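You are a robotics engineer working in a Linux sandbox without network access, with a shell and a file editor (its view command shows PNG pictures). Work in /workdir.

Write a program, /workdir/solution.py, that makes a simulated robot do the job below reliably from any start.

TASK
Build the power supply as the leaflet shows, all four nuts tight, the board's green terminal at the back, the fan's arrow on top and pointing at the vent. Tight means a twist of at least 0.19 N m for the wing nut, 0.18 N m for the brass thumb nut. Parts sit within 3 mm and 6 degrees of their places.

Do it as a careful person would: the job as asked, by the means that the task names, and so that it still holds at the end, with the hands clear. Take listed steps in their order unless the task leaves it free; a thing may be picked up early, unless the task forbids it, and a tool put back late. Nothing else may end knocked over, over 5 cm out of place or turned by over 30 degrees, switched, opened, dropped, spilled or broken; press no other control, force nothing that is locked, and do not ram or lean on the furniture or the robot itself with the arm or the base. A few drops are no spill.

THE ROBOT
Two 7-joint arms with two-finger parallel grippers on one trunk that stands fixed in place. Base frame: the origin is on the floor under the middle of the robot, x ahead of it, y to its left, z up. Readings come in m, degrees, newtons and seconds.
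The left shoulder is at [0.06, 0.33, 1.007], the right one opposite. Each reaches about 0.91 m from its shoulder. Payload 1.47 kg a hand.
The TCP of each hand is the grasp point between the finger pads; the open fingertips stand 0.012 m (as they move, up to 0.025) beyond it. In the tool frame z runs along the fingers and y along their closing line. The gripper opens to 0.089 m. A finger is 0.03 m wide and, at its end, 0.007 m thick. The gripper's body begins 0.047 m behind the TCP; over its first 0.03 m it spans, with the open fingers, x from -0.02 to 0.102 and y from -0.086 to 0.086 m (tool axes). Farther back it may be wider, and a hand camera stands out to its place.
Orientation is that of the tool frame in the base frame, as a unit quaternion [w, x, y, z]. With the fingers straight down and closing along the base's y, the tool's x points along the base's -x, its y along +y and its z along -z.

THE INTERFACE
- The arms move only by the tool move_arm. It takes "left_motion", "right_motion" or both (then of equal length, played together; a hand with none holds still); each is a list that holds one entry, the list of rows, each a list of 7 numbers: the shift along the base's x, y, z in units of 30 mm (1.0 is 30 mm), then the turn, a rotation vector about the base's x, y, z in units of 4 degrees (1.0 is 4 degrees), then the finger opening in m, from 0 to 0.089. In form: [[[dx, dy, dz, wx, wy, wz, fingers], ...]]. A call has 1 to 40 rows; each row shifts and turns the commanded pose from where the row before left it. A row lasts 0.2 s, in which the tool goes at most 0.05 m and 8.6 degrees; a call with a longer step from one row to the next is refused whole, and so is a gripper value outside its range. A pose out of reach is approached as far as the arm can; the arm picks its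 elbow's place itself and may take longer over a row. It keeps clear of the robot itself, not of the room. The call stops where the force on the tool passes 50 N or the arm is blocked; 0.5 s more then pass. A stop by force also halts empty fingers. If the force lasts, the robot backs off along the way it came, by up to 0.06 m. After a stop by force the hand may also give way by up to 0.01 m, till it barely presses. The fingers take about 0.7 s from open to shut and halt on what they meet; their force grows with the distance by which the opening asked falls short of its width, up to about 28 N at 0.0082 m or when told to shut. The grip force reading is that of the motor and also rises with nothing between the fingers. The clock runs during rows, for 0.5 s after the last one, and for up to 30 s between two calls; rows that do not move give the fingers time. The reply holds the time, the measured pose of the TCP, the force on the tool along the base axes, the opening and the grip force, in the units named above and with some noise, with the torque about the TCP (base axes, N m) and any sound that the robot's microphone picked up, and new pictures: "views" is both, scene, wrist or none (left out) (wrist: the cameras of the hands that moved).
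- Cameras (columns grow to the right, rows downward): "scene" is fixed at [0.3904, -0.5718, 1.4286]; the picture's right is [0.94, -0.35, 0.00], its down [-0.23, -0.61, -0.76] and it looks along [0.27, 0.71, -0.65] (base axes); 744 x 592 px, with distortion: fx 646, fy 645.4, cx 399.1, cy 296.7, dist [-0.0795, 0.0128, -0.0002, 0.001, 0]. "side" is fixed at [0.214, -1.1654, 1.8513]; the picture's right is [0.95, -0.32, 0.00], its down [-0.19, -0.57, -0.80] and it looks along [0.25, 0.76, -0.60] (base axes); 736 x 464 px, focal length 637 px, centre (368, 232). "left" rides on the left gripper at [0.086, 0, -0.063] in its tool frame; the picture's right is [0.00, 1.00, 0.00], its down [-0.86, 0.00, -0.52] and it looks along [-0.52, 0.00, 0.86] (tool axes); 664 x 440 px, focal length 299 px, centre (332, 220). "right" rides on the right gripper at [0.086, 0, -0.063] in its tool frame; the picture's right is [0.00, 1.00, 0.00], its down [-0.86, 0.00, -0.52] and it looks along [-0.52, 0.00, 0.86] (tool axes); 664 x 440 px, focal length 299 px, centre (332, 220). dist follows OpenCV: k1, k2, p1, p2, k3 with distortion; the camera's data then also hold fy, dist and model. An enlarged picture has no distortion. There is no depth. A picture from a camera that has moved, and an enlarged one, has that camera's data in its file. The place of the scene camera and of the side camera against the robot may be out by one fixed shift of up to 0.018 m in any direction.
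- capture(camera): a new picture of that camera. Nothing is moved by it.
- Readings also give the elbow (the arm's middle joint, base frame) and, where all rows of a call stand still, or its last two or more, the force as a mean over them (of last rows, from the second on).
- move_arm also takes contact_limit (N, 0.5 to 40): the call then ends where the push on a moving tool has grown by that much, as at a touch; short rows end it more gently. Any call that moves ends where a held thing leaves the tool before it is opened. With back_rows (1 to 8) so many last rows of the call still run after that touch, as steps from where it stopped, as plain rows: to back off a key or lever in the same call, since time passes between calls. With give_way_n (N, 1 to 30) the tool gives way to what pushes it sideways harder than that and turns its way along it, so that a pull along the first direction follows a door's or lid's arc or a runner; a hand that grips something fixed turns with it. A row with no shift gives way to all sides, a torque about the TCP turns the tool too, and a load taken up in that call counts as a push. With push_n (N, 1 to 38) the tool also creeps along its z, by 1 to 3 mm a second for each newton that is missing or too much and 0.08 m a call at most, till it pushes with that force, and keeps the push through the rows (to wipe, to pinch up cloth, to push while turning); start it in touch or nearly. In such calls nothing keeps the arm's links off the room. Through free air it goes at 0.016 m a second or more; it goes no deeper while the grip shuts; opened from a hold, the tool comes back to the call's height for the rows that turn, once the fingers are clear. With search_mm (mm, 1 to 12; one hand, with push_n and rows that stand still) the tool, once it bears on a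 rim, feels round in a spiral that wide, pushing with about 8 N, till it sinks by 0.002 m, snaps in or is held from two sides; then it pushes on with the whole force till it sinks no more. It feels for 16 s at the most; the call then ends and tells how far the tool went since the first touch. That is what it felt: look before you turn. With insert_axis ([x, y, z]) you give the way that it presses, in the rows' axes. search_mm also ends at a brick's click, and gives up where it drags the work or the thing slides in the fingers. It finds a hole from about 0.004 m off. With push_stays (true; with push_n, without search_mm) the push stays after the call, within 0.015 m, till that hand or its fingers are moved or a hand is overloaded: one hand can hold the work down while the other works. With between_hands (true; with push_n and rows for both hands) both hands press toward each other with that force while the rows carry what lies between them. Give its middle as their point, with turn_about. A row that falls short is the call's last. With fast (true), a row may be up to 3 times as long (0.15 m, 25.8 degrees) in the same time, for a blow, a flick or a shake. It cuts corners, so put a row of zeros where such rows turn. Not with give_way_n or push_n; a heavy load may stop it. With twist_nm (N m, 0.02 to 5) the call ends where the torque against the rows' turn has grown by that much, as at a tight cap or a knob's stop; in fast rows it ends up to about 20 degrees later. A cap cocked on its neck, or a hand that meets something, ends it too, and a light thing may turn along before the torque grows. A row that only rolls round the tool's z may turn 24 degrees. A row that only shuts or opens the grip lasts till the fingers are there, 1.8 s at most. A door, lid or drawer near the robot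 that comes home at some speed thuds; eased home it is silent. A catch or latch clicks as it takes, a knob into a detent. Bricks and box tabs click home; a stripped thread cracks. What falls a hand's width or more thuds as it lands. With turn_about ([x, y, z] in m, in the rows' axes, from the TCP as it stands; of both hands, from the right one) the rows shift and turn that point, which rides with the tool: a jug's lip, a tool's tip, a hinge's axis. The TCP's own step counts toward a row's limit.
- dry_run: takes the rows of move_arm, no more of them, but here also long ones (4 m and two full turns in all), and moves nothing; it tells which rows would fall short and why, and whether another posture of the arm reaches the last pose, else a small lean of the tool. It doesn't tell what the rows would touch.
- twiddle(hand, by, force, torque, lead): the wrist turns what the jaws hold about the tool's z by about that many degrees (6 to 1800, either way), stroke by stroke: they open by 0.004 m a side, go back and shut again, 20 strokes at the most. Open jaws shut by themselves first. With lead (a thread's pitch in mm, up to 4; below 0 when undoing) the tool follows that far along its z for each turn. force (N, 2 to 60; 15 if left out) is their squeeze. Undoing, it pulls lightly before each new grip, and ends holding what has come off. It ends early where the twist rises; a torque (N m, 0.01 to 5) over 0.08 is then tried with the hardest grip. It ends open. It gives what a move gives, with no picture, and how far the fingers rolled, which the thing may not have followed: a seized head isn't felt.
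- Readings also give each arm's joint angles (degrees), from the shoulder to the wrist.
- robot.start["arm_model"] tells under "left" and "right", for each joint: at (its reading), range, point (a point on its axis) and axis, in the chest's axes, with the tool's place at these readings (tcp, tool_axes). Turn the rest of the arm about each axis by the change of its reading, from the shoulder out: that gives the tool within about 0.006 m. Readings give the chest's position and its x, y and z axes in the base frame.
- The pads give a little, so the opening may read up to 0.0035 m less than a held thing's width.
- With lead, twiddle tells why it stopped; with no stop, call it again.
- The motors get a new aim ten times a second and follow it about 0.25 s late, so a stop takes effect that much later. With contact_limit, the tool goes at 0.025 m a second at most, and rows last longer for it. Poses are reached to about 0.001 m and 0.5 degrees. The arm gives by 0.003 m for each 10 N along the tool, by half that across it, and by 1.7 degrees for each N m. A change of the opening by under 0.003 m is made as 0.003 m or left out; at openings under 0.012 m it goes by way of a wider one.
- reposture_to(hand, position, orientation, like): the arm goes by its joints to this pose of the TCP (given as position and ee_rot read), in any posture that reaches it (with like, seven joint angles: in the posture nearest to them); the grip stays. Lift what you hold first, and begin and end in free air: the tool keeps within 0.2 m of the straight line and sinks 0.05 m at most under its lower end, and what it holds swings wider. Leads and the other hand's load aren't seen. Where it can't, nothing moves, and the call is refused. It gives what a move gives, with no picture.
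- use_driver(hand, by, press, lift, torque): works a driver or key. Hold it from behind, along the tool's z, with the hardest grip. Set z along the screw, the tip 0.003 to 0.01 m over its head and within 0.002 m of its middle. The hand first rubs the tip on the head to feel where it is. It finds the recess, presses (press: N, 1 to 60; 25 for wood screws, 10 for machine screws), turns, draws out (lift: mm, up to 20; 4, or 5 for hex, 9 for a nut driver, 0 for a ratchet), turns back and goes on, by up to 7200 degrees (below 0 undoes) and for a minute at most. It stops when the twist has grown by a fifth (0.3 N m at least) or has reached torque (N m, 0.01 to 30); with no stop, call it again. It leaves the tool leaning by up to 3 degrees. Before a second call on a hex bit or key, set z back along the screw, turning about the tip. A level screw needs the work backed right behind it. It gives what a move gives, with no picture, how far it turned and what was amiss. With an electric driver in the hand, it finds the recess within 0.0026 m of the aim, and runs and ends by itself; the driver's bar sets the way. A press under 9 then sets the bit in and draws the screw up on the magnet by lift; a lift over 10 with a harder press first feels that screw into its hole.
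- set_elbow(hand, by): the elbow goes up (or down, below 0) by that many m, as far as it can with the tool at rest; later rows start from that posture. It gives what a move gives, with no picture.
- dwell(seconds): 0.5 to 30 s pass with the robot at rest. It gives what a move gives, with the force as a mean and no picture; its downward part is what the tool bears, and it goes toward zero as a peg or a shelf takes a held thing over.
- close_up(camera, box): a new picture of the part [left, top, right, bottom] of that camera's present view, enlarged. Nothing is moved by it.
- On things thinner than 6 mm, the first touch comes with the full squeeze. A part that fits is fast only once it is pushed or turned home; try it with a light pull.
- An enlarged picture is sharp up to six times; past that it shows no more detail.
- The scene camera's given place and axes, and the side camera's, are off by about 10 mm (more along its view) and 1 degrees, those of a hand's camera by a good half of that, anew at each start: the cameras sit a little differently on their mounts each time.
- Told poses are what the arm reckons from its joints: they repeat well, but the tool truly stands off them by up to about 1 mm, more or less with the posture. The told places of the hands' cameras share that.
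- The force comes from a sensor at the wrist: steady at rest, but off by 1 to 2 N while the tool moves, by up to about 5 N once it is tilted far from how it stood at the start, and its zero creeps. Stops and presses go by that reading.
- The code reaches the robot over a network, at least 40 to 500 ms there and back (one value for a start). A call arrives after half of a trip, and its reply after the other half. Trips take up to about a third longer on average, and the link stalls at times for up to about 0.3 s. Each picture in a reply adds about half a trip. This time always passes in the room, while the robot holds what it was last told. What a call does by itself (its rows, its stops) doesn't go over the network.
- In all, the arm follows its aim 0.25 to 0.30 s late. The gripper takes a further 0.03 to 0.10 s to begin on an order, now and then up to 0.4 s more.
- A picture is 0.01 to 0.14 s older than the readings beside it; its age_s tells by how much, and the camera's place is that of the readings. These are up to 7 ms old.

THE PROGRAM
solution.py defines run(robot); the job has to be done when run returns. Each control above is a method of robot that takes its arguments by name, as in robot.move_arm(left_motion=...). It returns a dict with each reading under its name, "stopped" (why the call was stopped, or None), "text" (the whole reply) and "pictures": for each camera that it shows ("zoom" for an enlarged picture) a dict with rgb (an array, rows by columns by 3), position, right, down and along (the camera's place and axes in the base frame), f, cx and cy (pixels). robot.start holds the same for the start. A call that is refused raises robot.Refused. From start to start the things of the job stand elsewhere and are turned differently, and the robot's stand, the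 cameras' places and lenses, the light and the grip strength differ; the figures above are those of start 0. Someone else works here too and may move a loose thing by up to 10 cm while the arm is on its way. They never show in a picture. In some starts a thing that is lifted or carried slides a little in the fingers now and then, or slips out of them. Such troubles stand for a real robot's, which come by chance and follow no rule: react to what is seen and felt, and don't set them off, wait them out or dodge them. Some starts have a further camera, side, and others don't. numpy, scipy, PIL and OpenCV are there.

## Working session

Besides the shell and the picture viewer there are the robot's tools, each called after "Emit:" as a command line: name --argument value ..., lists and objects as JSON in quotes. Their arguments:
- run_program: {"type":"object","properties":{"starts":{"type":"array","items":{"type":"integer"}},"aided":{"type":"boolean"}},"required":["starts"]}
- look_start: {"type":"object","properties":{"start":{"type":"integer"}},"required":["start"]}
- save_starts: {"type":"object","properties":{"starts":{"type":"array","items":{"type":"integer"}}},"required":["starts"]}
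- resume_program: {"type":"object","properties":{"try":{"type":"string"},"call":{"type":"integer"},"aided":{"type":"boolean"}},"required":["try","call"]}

Start 0 reads:
time_s: 0.0
left_position: [0.4151, 0.2055, 1.0499]
left_ee_rot: [0.0, -0.002, 1.0, 0.0]
left_ft_force: [0.0, 0.0, 0.0]
left_torque: [0.0, 0.0, 0.0]
left_gripper_width: 0.0887
left_gripper_force: 0.0
left_joint angles: [71.2, -28.4, -41.4, 122.5, -18.6, 80.2, -143.1]
left_elbow: [0.0589, 0.4401, 1.283]
right_position: [0.3769, -0.1079, 1.1009]
right_ee_rot: [0.0, 0.001, 1.0, 0.002]
right_ft_force: [0.0, 0.0, 0.0]
right_torque: [0.0, 0.0, 0.0]
right_gripper_width: 0.0887
right_gripper_force: 0.0
right_joint angles: [53.3, -18.2, -15.1, 112.8, -4.6, 84.8, -140.5]
right_elbow: [0.045, -0.373, 1.3009]
chest position: [-0.0, -0.0, 1.007]
chest axes: [[1.0, 0.0004, 0.0], [-0.0004, 1.0, 0.0], [0.0, 0.0, 1.0]]
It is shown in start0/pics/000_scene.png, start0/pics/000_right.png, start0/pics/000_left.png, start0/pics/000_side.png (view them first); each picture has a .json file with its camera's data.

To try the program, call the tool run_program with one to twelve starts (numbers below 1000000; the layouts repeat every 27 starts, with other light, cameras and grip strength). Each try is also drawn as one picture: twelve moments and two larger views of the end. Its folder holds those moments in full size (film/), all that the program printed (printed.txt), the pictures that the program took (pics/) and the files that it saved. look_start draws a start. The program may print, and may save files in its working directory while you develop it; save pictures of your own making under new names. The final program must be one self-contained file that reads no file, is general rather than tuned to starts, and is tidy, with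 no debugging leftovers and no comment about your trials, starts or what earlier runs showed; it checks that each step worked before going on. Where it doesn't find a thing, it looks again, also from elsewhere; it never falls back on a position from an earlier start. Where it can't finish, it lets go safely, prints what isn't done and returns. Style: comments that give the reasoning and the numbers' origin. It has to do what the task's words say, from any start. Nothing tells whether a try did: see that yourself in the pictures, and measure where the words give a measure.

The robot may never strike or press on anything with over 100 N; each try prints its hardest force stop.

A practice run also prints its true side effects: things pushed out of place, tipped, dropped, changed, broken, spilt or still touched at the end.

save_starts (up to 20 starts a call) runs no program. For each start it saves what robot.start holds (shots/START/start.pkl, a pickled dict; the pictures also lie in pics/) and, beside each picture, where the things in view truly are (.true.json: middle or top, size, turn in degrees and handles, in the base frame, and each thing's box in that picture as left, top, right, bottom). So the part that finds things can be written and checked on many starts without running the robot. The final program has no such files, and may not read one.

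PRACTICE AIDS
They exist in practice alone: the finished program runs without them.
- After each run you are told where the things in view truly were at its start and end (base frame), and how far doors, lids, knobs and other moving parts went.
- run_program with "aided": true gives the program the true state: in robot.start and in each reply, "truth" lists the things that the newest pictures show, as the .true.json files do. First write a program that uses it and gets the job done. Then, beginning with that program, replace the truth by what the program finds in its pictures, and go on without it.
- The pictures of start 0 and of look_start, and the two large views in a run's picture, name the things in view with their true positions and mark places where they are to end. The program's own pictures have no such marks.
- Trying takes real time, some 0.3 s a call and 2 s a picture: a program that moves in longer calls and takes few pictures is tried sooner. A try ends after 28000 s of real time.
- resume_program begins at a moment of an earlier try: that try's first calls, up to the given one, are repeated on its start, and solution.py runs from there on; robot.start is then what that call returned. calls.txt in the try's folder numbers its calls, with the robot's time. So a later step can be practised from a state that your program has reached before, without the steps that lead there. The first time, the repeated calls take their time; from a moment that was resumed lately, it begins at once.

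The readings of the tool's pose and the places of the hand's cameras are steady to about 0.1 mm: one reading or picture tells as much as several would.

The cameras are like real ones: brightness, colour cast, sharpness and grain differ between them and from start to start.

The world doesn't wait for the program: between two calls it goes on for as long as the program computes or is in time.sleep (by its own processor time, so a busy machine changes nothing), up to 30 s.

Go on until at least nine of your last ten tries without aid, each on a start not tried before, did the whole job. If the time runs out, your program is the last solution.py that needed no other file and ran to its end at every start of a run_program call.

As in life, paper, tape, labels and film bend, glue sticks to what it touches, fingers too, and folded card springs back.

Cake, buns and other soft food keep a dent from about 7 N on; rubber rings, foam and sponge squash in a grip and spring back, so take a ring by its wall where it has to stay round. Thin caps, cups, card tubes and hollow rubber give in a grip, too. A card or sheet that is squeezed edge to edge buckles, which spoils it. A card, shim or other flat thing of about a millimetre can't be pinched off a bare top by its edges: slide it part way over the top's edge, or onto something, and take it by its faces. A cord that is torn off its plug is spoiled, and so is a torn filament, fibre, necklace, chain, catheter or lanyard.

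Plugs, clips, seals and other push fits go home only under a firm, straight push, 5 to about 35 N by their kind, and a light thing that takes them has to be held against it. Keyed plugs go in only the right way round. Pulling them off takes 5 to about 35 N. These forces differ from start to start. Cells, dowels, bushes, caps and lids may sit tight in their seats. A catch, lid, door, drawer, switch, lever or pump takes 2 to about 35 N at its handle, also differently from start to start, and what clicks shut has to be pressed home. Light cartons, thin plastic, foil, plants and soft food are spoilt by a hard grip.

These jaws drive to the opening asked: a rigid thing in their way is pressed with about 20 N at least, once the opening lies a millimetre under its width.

```bash
cd /workdir; ls -laR . | head -50; nproc; free -g; python3 --version; cat start0/pics/*.json
```

```text
.:
total 16
drwxr-xr-x  4 agent agent 4096 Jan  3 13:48 .
drwxr-xr-x 22 root  root  4096 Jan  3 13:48 ..
drwxr-xr-x  2 agent agent 4096 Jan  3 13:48 pics
drwxr-xr-x  3 agent agent 4096 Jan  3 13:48 start0

./pics:
total 8
drwxr-xr-x 2 agent agent 4096 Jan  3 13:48 .
drwxr-xr-x 4 agent agent 4096 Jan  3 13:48 ..

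./start0:
total 12
drwxr-xr-x 3 agent agent 4096 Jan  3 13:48 .
drwxr-xr-x 4 agent agent 4096 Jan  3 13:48 ..
drwxr-xr-x 2 agent agent 4096 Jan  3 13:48 pics

./start0/pics:
total 2048
drwxr-xr-x 2 agent agent   4096 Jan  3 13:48 .
drwxr-xr-x 3 agent agent   4096 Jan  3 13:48 ..
-rw-r--r-- 1 agent agent    192 Jan  1  1970 000_left.json
-rw-r--r-- 1 agent agent 460524 Jan  1  1970 000_left.png
-rw-r--r-- 1 agent agent    192 Jan  1  1970 000_right.json
-rw-r--r-- 1 agent agent 448963 Jan  1  1970 000_right.png
-rw-r--r-- 1 agent agent    276 Jan  1  1970 000_scene.json
-rw-r--r-- 1 agent agent 662866 Jan  1  1970 000_scene.png
-rw-r--r-- 1 agent agent    198 Jan  1  1970 000_side.json
-rw-r--r-- 1 agent agent 492801 Jan  1  1970 000_side.png
2
               total        used        free      shared  buff/cache   available
Mem:               3           0           3           0           0           3
Swap:              0           0           0
Python 3.13.15
{"position": [0.3283, 0.2044, 1.1143], "right": [-0.0036, 1.0, 0.0002], "down": [0.857, 0.003, 0.5154], "along": [0.5154, 0.0022, -0.857], "f": 299.0, "cx": 332.0, "cy": 220.0, "age_s": 0.032}{"position": [0.291, -0.1066, 1.1636], "right": [-0.0, 1.0, 0.0019], "down": [0.8565, -0.0009, 0.5162], "along": [0.5162, 0.0017, -0.8565], "f": 299.0, "cx": 332.0, "cy": 220.0, "age_s": 0.05}{"position": [0.3904, -0.5718, 1.4286], "right": [0.935, -0.3547, 0.0], "down": [-0.2316, -0.6106, -0.7573], "along": [0.2686, 0.7081, -0.6531], "f": 646.0, "cx": 399.1, "cy": 296.7, "fy": 645.4, "dist": [-0.0795, 0.0128, -0.0002, 0.001, 0], "model": "radial", "age_s": 0.023}{"position": [0.214, -1.1654, 1.8513], "right": [0.9485, -0.3167, 0.0], "down": [-0.1916, -0.5737, -0.7963], "along": [0.2522, 0.7553, -0.6048], "f": 637.4, "cx": 368.0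, "cy": 232.0, "age_s": 0.039}
```

View /workdir/start0/pics/000_scene.png

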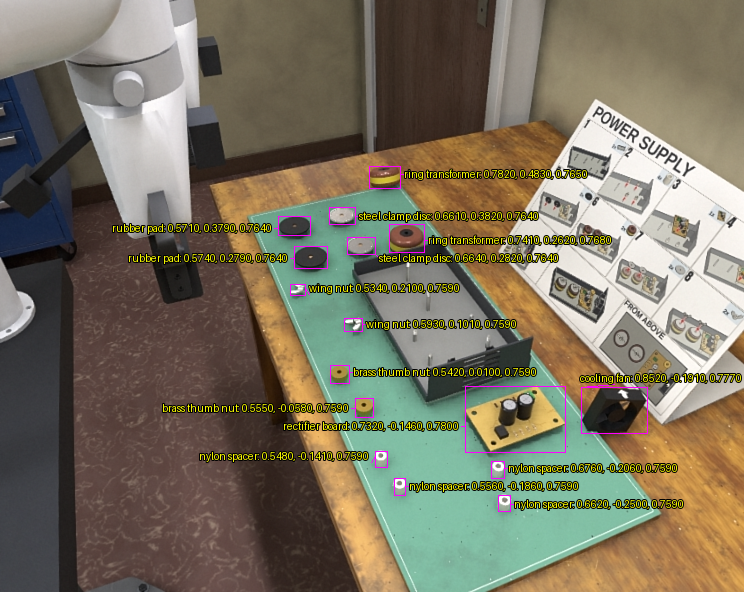

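View /workdir/start0/pics/000_right.png

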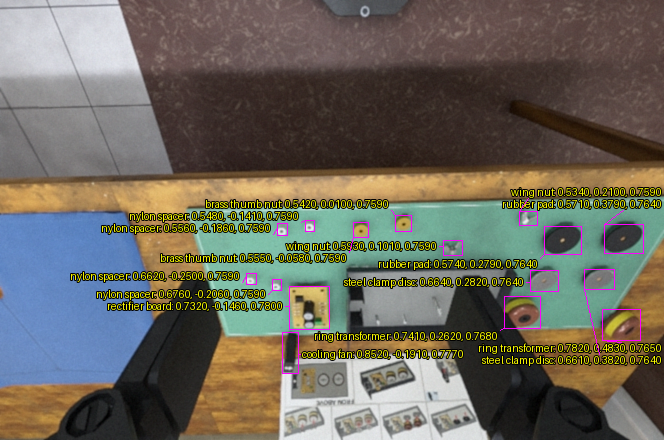

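View /workdir/start0/pics/000_left.png

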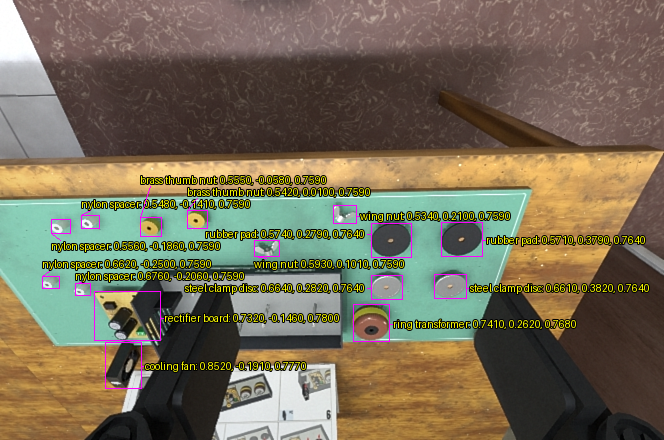

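View /workdir/start0/pics/000_side.png

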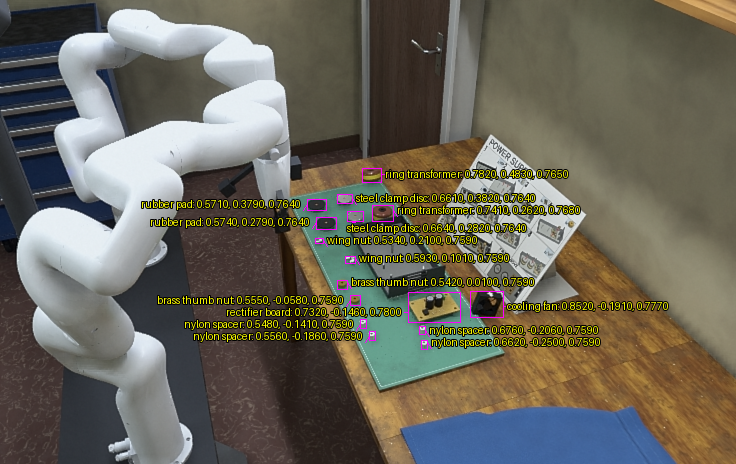

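Emit:
save_starts --starts '[0,1,2,3,4,5,6,7,8,9,10,11,12,13,14,15,16,17,18,19]'

```text
shots/0: start.pkl, pics/000_scene.true.json, pics/000_right.true.json, pics/000_left.true.json, pics/000_side.true.json
shots/1: start.pkl, pics/000_scene.true.json, pics/000_right.true.json, pics/000_left.true.json, pics/000_side.true.json
shots/2: start.pkl, pics/000_scene.true.json, pics/000_right.true.json, pics/000_left.true.json, pics/000_side.true.json
shots/3: start.pkl, pics/000_scene.true.json, pics/000_right.true.json, pics/000_left.true.json, pics/000_side.true.json
shots/4: start.pkl, pics/000_scene.true.json, pics/000_right.true.json, pics/000_left.true.json, pics/000_side.true.json
shots/5: start.pkl, pics/000_scene.true.json, pics/000_right.true.json, pics/000_left.true.json, pics/000_side.true.json
shots/6: start.pkl, pics/000_scene.true.json, pics/000_right.true.json, pics/000_left.true.json, pics/000_side.true.json
shots/7: start.pkl, pics/000_scene.true.json, pics/000_right.true.json, pics/000_left.true.json, pics/000_side.true.json
shots/8: start.pkl, pics/000_scene.true.json, pics/000_right.true.json, pics/000_left.true.json, pics/000_side.true.json
shots/9: start.pkl, pics/000_scene.true.json, pics/000_right.true.json, pics/000_left.true.json, pics/000_side.true.json
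shots/10: start.pkl, pics/000_scene.true.json, pics/000_right.true.json, pics/000_left.true.json, pics/000_side.true.json
shots/11: start.pkl, pics/000_scene.true.json, pics/000_right.true.json, pics/000_left.true.json, pics/000_side.true.json
shots/12: start.pkl, pics/000_scene.true.json, pics/000_right.true.json, pics/000_left.true.json, pics/000_side.true.json
shots/13: start.pkl, pics/000_scene.true.json, pics/000_right.true.json, pics/000_left.true.json, pics/000_side.true.json
shots/14: start.pkl, pics/000_scene.true.json, pics/000_right.true.json, pics/000_left.true.json, pics/000_side.true.json
shots/15: start.pkl, pics/000_scene.true.json, pics/000_right.true.json, pics/000_left.true.json, pics/000_side.true.json
shots/16: start.pkl, pics/000_scene.true.json, pics/000_right.true.json, pics/000_left.true.json, pics/000_side.true.json
shots/17: start.pkl, pics/000_scene.true.json, pics/000_right.true.json, pics/000_left.true.json, pics/000_side.true.json
shots/18: start.pkl, pics/000_scene.true.json, pics/000_right.true.json, pics/000_left.true.json, pics/000_side.true.json
shots/19: start.pkl, pics/000_scene.true.json, pics/000_right.true.json, pics/000_left.true.json, pics/000_side.true.json
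```

```bash
cd /workdir; ls; ls shots shots/0 shots/0/*; cat shots/0/pics/*scene.true.json; pip list 2>/dev/null
```

```text
pics
shots
start0
shots/0/start.pkl

shots:
0
1
10
11
12
13
14
15
16
17
18
19
2
3
4
5
6
7
8
9

shots/0:
pics
start.pkl

shots/0/pics:
000_left.json
000_left.png
000_left.true.json
000_right.json
000_right.png
000_right.true.json
000_scene.json
000_scene.png
000_scene.true.json
000_side.json
000_side.png
000_side.true.json
{"time_s": 0.0, "things": [{"name": "rubber pad", "centre": [0.574, 0.279, 0.764], "size": [0.056, 0.056, 0.003], "yaw": -88.0, "tilt": 0, "foot_top_z": [0.763, 0.766], "box": [294, 246, 327, 268]}, {"name": "ring transformer", "centre": [0.741, 0.262, 0.768], "size": [0.06, 0.06, 0.032], "yaw": 4.0, "tilt": 0, "foot_top_z": [0.752, 0.784], "box": [389, 224, 424, 252]}, {"name": "steel clamp disc", "centre": [0.664, 0.282, 0.764], "size": [0.048, 0.048, 0.002], "yaw": -88.0, "tilt": 0, "foot_top_z": [0.763, 0.765], "box": [347, 237, 375, 254]}, {"name": "rubber pad", "centre": [0.571, 0.379, 0.764], "size": [0.056, 0.056, 0.003], "yaw": -88.0, "tilt": 0, "foot_top_z": [0.763, 0.766], "box": [278, 216, 310, 235]}, {"name": "ring transformer", "centre": [0.782, 0.483, 0.765], "size": [0.06, 0.06, 0.032], "yaw": -32.0, "tilt": 19, "foot_top_z": [0.736, 0.793], "box": [369, 166, 400, 188]}, {"name": "steel clamp disc", "centre": [0.661, 0.382, 0.764], "size": [0.048, 0.048, 0.002], "yaw": -88.0, "tilt": 0, "foot_top_z": [0.763, 0.765], "box": [329, 207, 355, 224]}, {"name": "nylon spacer", "centre": [0.548, -0.141, 0.759], "size": [0.014, 0.014, 0.014], "yaw": -112.0, "tilt": 0, "foot_top_z": [0.752, 0.766], "box": [375, 451, 387, 467]}, {"name": "nylon spacer", "centre": [0.676, -0.206, 0.759], "size": [0.014, 0.014, 0.014], "yaw":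 -12.0, "tilt": 0, "foot_top_z": [0.752, 0.766], "box": [491, 461, 504, 478]}, {"name": "nylon spacer", "centre": [0.556, -0.186, 0.759], "size": [0.014, 0.014, 0.014], "yaw": 16.0, "tilt": 0, "foot_top_z": [0.752, 0.766], "box": [394, 478, 405, 495]}, {"name": "nylon spacer", "centre": [0.662, -0.25, 0.759], "size": [0.014, 0.014, 0.014], "yaw": 39.0, "tilt": 0, "foot_top_z": [0.752, 0.766], "box": [498, 495, 510, 511]}, {"name": "rectifier board", "centre": [0.732, -0.146, 0.78], "size": [0.07, 0.11, 0.032], "yaw": -88.0, "tilt": 0, "foot_top_z": [0.764, 0.796], "box": [465, 386, 565, 452]}, {"name": "cooling fan", "centre": [0.852, -0.191, 0.777], "size": [0.02, 0.06, 0.06], "yaw": 79.0, "tilt": 14, "foot_top_z": [0.74, 0.814], "box": [581, 387, 647, 433]}, {"name": "wing nut", "centre": [0.534, 0.21, 0.759], "size": [0.036, 0.014, 0.018], "yaw": -118.0, "tilt": 90, "foot_top_z": [0.747, 0.771], "box": [290, 284, 305, 295]}, {"name": "wing nut", "centre": [0.593, 0.101, 0.759], "size": [0.036, 0.014, 0.018], "yaw": -81.0, "tilt": 90, "foot_top_z": [0.747, 0.771], "box": [344, 318, 362, 331]}, {"name": "brass thumb nut", "centre": [0.542, 0.01, 0.759], "size": [0.024, 0.024, 0.014], "yaw": 118.0, "tilt": 0, "foot_top_z": [0.752, 0.766], "box": [330, 365, 349, 383]}, {"name": "brass thumb nut", "centre": [0.555, -0.058, 0.759], "size": [0.024, 0.024, 0.014], "yaw": -3.0, "tilt": 0, "foot_top_z": [0.752, 0.766], "box": [355, 398, 373, 417]}]}
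```

```bash
cd /workdir; python3 -c "
import pickle
d=pickle.load(open('shots/0/start.pkl','rb'))
for k,v in d.items():
    if k=='pictures':
        for c,p in v.items(): print(c,{a:(b.shape if hasattr(b,'shape') and a=='rgb' else b) for a,b in p.items()})
    else: print(k,repr(v))
import numpy,scipy,cv2,PIL
print(numpy.__version__,scipy.__version__,cv2.__version__,PIL.__version__)
"
python3 -c "
import cv2,numpy as np
for g in range(4):
    ims=[cv2.resize(cv2.imread(f'shots/{i}/pics/000_scene.png'),(744,592)) for i in range(g*6,min(20,g*6+6))]
    while len(ims)<6: ims.append(np.zeros_like(ims[0]))
    cv2.imwrite(f'/tmp/m{g}.png',np.vstack([np.hstack(ims[:3]),np.hstack(ims[3:])]))
"
python3 -c "import matplotlib" ; python3 -c "import torch"; python3 -c "import sklearn"; python3 -c "import mujoco"; which gcc
```

```text
stopped None
text 'time_s: 0.0\nleft_position: [0.4151, 0.2055, 1.0499]\nleft_ee_rot: [0.0, -0.002, 1.0, 0.0]\nleft_ft_force: [0.0, 0.0, 0.0]\nleft_torque: [0.0, 0.0, 0.0]\nleft_gripper_width: 0.0887\nleft_gripper_force: 0.0\nleft_joint angles: [71.2, -28.4, -41.4, 122.5, -18.6, 80.2, -143.1]\nleft_elbow: [0.0589, 0.4401, 1.283]\nright_position: [0.3769, -0.1079, 1.1009]\nright_ee_rot: [0.0, 0.001, 1.0, 0.002]\nright_ft_force: [0.0, 0.0, 0.0]\nright_torque: [0.0, 0.0, 0.0]\nright_gripper_width: 0.0887\nright_gripper_force: 0.0\nright_joint angles: [53.3, -18.2, -15.1, 112.8, -4.6, 84.8, -140.5]\nright_elbow: [0.045, -0.373, 1.3009]\nchest position: [-0.0, -0.0, 1.007]\nchest axes: [[1.0, 0.0004, 0.0], [-0.0004, 1.0, 0.0], [0.0, 0.0, 1.0]]'
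time_s 0.0
left_position [0.4151, 0.2055, 1.0499]
left_ee_rot [0.0, -0.002, 1.0, 0.0]
left_ft_force [0.0, 0.0, 0.0]
left_torque [0.0, 0.0, 0.0]
left_gripper_width 0.0887
left_gripper_force 0.0
left_joint angles [71.2, -28.4, -41.4, 122.5, -18.6, 80.2, -143.1]
left_elbow [0.0589, 0.4401, 1.283]
right_position [0.3769, -0.1079, 1.1009]
right_ee_rot [0.0, 0.001, 1.0, 0.002]
right_ft_force [0.0, 0.0, 0.0]
right_torque [0.0, 0.0, 0.0]
right_gripper_width 0.0887
right_gripper_force 0.0
right_joint angles [53.3, -18.2, -15.1, 112.8, -4.6, 84.8, -140.5]
right_elbow [0.045, -0.373, 1.3009]
chest position [-0.0, -0.0, 1.007]
chest axes [[1.0, 0.0004, 0.0], [-0.0004, 1.0, 0.0], [0.0, 0.0, 1.0]]
scene {'position': array([ 0.3904, -0.5718,  1.4286]), 'right': array([ 0.935 , -0.3547,  0.    ]), 'down': array([-0.2316, -0.6106, -0.7573]), 'along': array([ 0.2686,  0.7081, -0.6531]), 'f': 646.0, 'cx': 399.1, 'cy': 296.7, 'fy': 645.4, 'dist': array([-0.0795,  0.0128, -0.0002,  0.001 ,  0.    ]), 'model': 'radial', 'age_s': 0.023, 'rgb': (592, 744, 3)}
right {'position': array([ 0.291 , -0.1066,  1.1636]), 'right': array([-0.    ,  1.    ,  0.0019]), 'down': array([ 0.8565, -0.0009,  0.5162]), 'along': array([ 0.5162,  0.0017, -0.8565]), 'f': 299.0, 'cx': 332.0, 'cy': 220.0, 'age_s': 0.05, 'rgb': (440, 664, 3)}
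left {'position': array([0.3283, 0.2044, 1.1143]), 'right': array([-3.6e-03,  1.0e+00,  2.0e-04]), 'down': array([0.857 , 0.003 , 0.5154]), 'along': array([ 0.5154,  0.0022, -0.857 ]), 'f': 299.0, 'cx': 332.0, 'cy': 220.0, 'age_s': 0.032, 'rgb': (440, 664, 3)}
side {'position': array([ 0.214 , -1.1654,  1.8513]), 'right': array([ 0.9485, -0.3167,  0.    ]), 'down': array([-0.1916, -0.5737, -0.7963]), 'along': array([ 0.2522,  0.7553, -0.6048]), 'f': 637.4, 'cx': 368.0, 'cy': 232.0, 'age_s': 0.039, 'rgb': (464, 736, 3)}
arm_model {'left': {'at': [71.24, -28.42, -41.4, 122.54, -18.64, 80.15, -143.08], 'range': [[-175.0, 175.0], [-116.0, 118.0], [-175.0, 175.0], [-3.0, 181.0], [-175.0, 175.0], [-95.0, 178.0], [-175.0, 175.0]], 'point': [[0.06, 0.33, 0.0], [0.06, 0.33, 0.0], [0.0152, 0.462, 0.2577], [0.0592, 0.4404, 0.2764], [0.3544, 0.2507, 0.2898], [0.3544, 0.2507, 0.2898], [0.4152, 0.2053, 0.1927]], 'axis': [[0.0, 0.0, -1.0], [0.9469, 0.3216, 0.0], [0.153, -0.4506, -0.8795], [0.5232, 0.7919, -0.3147], [-0.7891, 0.5897, 0.1721], [0.5987, 0.801, 0.0002], [0.0008, -0.0008, 1.0]], 'slides': [False, False, False, False, False, False, False], 'tcp': [0.4151, 0.2054, 0.0429], 'tool_axes': [[-1.0, -0.0026, 0.0008], [-0.0026, 1.0, 0.0008], [-0.0008, 0.0008, -1.0]]}, 'right': {'at': [53.32, -18.24, -15.06, 112.79, -4.57, 84.78, -140.53], 'range': [[-175.0, 175.0], [-116.0, 118.0], [-175.0, 175.0], [-3.0, 181.0], [-175.0, 175.0], [-95.0, 178.0], [-175.0, 175.0]], 'point': [[0.06, -0.33, 0.0], [0.06, -0.33, 0.0], [0.0052, -0.4036, 0.2783], [0.0449, -0.3731, 0.2941], [0.3178, -0.1571, 0.3405], [0.3178, -0.1571, 0.3405], [0.3766, -0.1086, 0.2437]], 'axis': [[0.0, 0.0, 1.0], [-0.8019, 0.5974, 0.0], [-0.187, -0.2511, 0.9497], [-0.627, 0.7747, 0.0813], [0.7696, 0.6322, -0.0891], [-0.6346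, 0.7728, 0.002], [0.0002, 0.0027, -1.0]], 'slides': [False, False, False, False, False, False, False], 'tcp': [0.3766, -0.1082, 0.0939], 'tool_axes': [[-1.0, 0.0014, -0.0002], [0.0014, 1.0, 0.0027], [0.0002, 0.0027, -1.0]]}}
2.3.5 1.16.1 4.12.0 12.3.0Traceback (most recent call last):
  File "<string>", line 1, in <module>
    import matplotlib
ModuleNotFoundError: No module named 'matplotlib'
Traceback (most recent call last):
  File "<string>", line 1, in <module>
    import torch
ModuleNotFoundError: No module named 'torch'
Traceback (most recent call last):
  File "<string>", line 1, in <module>
    import sklearn
ModuleNotFoundError: No module named 'sklearn'
which: no gcc in (/usr/local/sbin:/usr/local/bin:/usr/sbin:/usr/bin:/sbin:/bin)
```

View /tmp/m0.png

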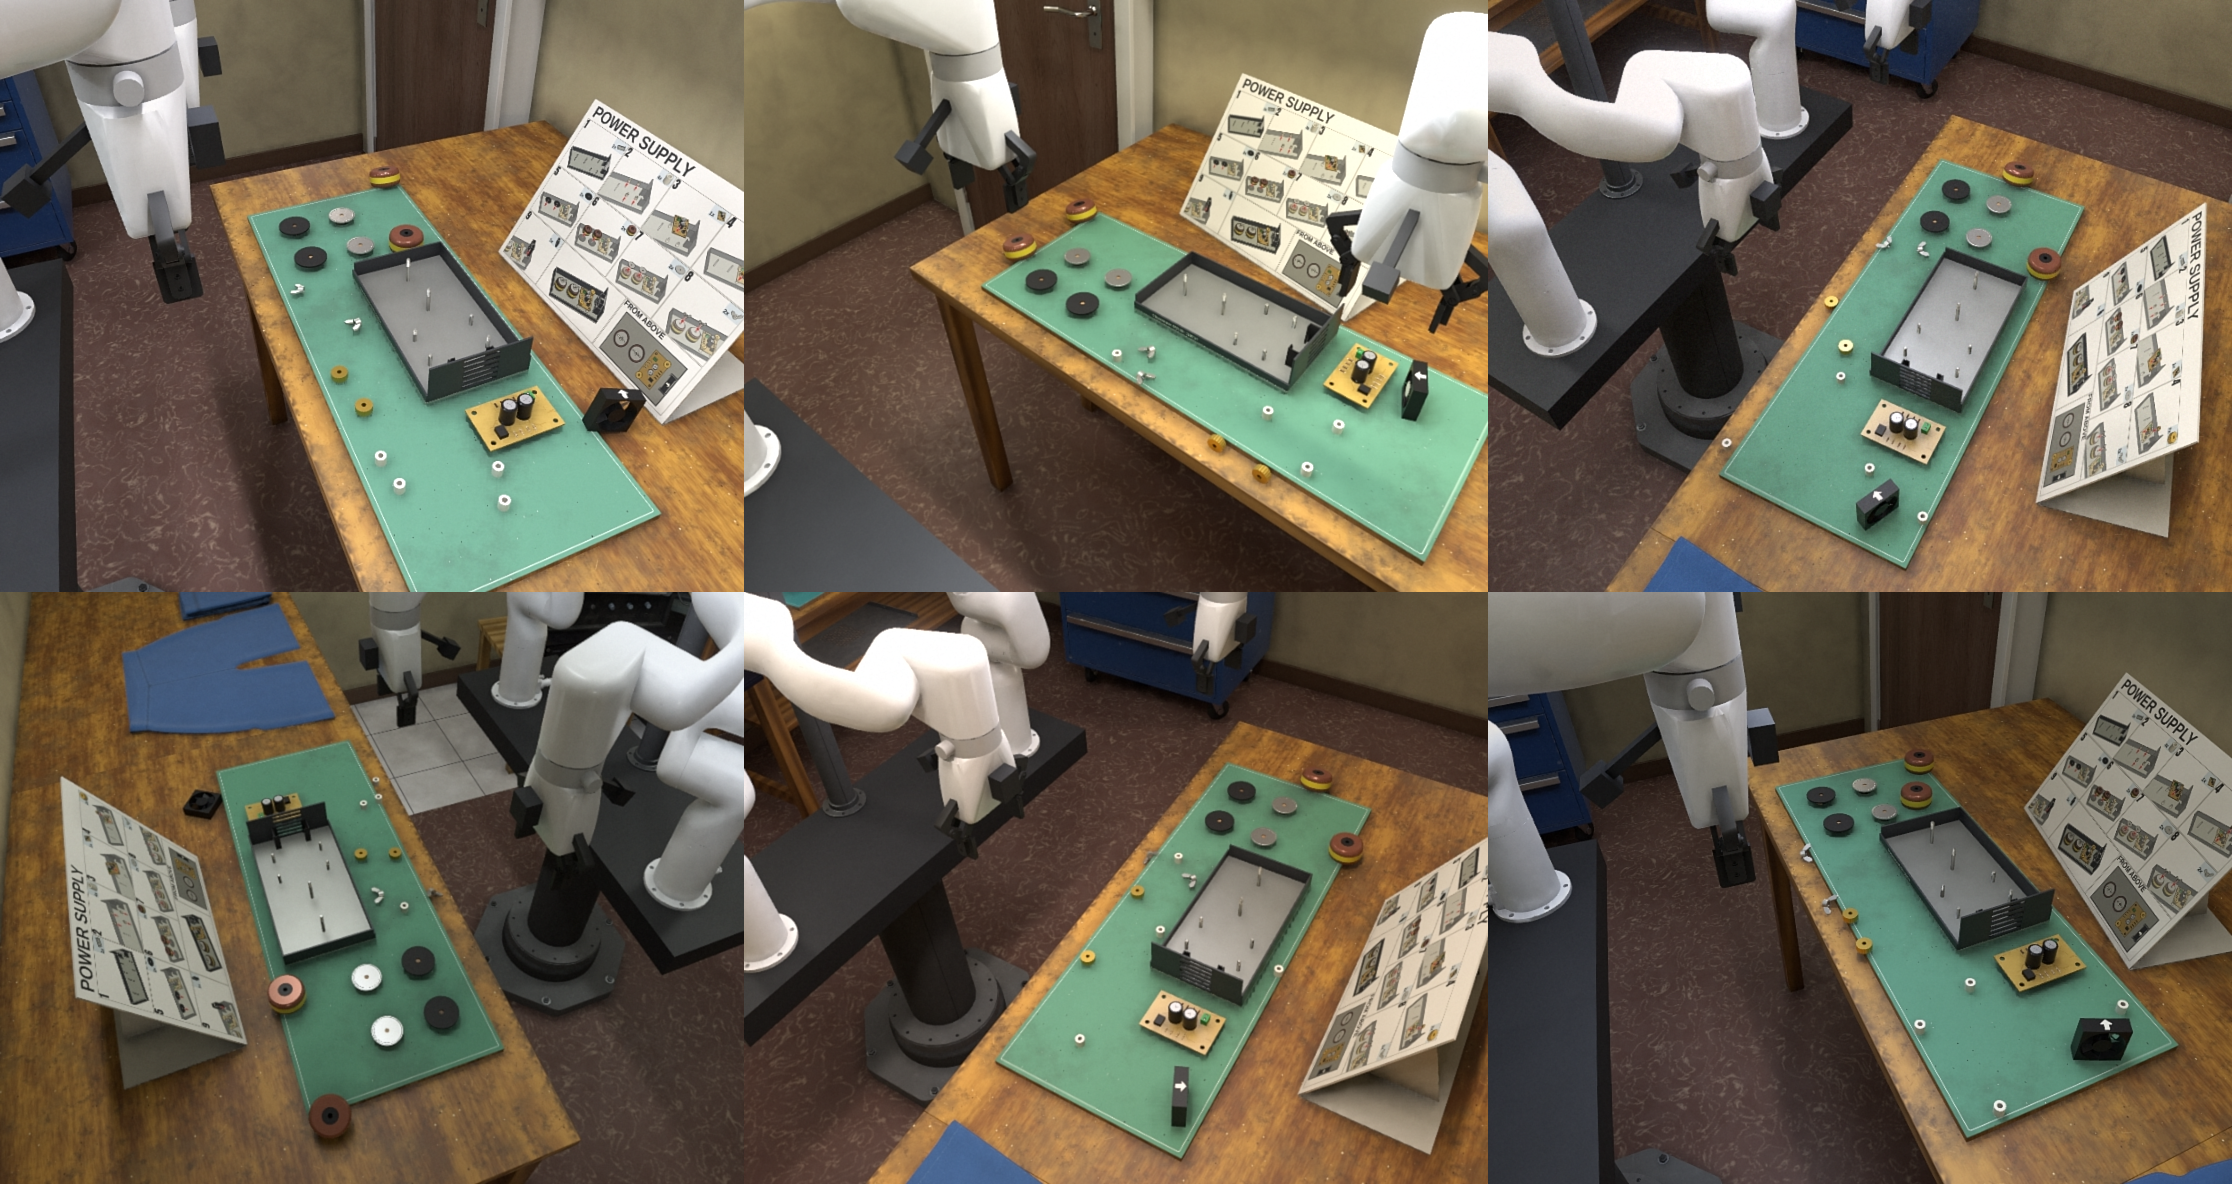

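View /tmp/m1.png

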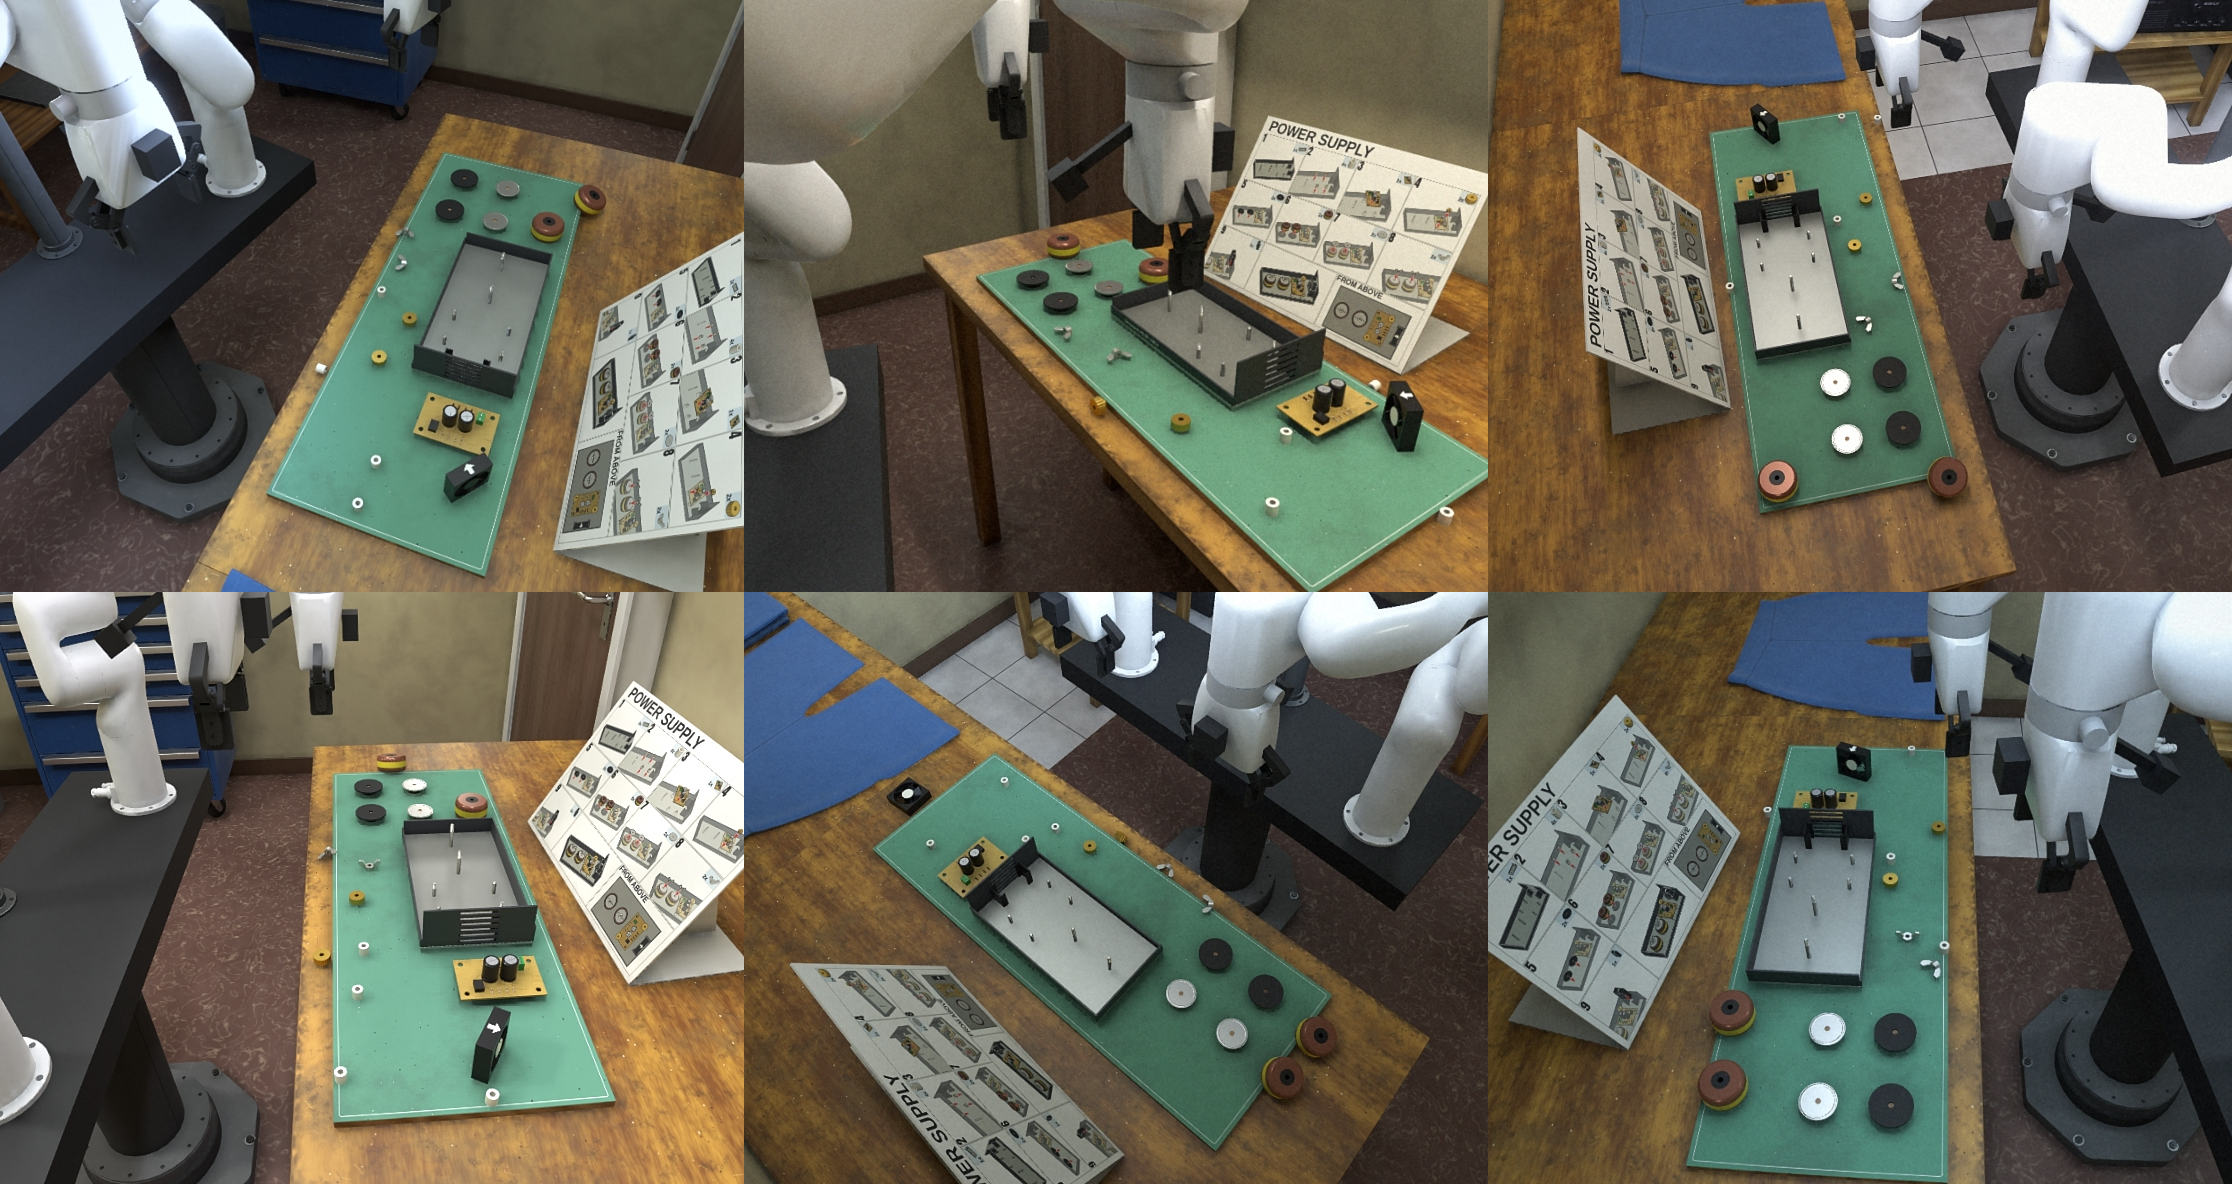

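Emit:
save_starts --starts '[20,21,22,23,24,25,26,27,28,29,30,54,55]'

```text
shots/20: start.pkl, pics/000_scene.true.json, pics/000_right.true.json, pics/000_left.true.json, pics/000_side.true.json
shots/21: start.pkl, pics/000_scene.true.json, pics/000_right.true.json, pics/000_left.true.json, pics/000_side.true.json
shots/22: start.pkl, pics/000_scene.true.json, pics/000_right.true.json, pics/000_left.true.json, pics/000_side.true.json
shots/23: start.pkl, pics/000_scene.true.json, pics/000_right.true.json, pics/000_left.true.json, pics/000_side.true.json
shots/24: start.pkl, pics/000_scene.true.json, pics/000_right.true.json, pics/000_left.true.json, pics/000_side.true.json
shots/25: start.pkl, pics/000_scene.true.json, pics/000_right.true.json, pics/000_left.true.json, pics/000_side.true.json
shots/26: start.pkl, pics/000_scene.true.json, pics/000_right.true.json, pics/000_left.true.json, pics/000_side.true.json
shots/27: start.pkl, pics/000_scene.true.json, pics/000_right.true.json, pics/000_left.true.json, pics/000_side.true.json
shots/28: start.pkl, pics/000_scene.true.json, pics/000_right.true.json, pics/000_left.true.json, pics/000_side.true.json
shots/29: start.pkl, pics/000_scene.true.json, pics/000_right.true.json, pics/000_left.true.json, pics/000_side.true.json
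shots/30: start.pkl, pics/000_scene.true.json, pics/000_right.true.json, pics/000_left.true.json, pics/000_side.true.json
shots/54: start.pkl, pics/000_scene.true.json, pics/000_right.true.json, pics/000_left.true.json, pics/000_side.true.json
shots/55: start.pkl, pics/000_scene.true.json, pics/000_right.true.json, pics/000_left.true.json, pics/000_side.true.json
```

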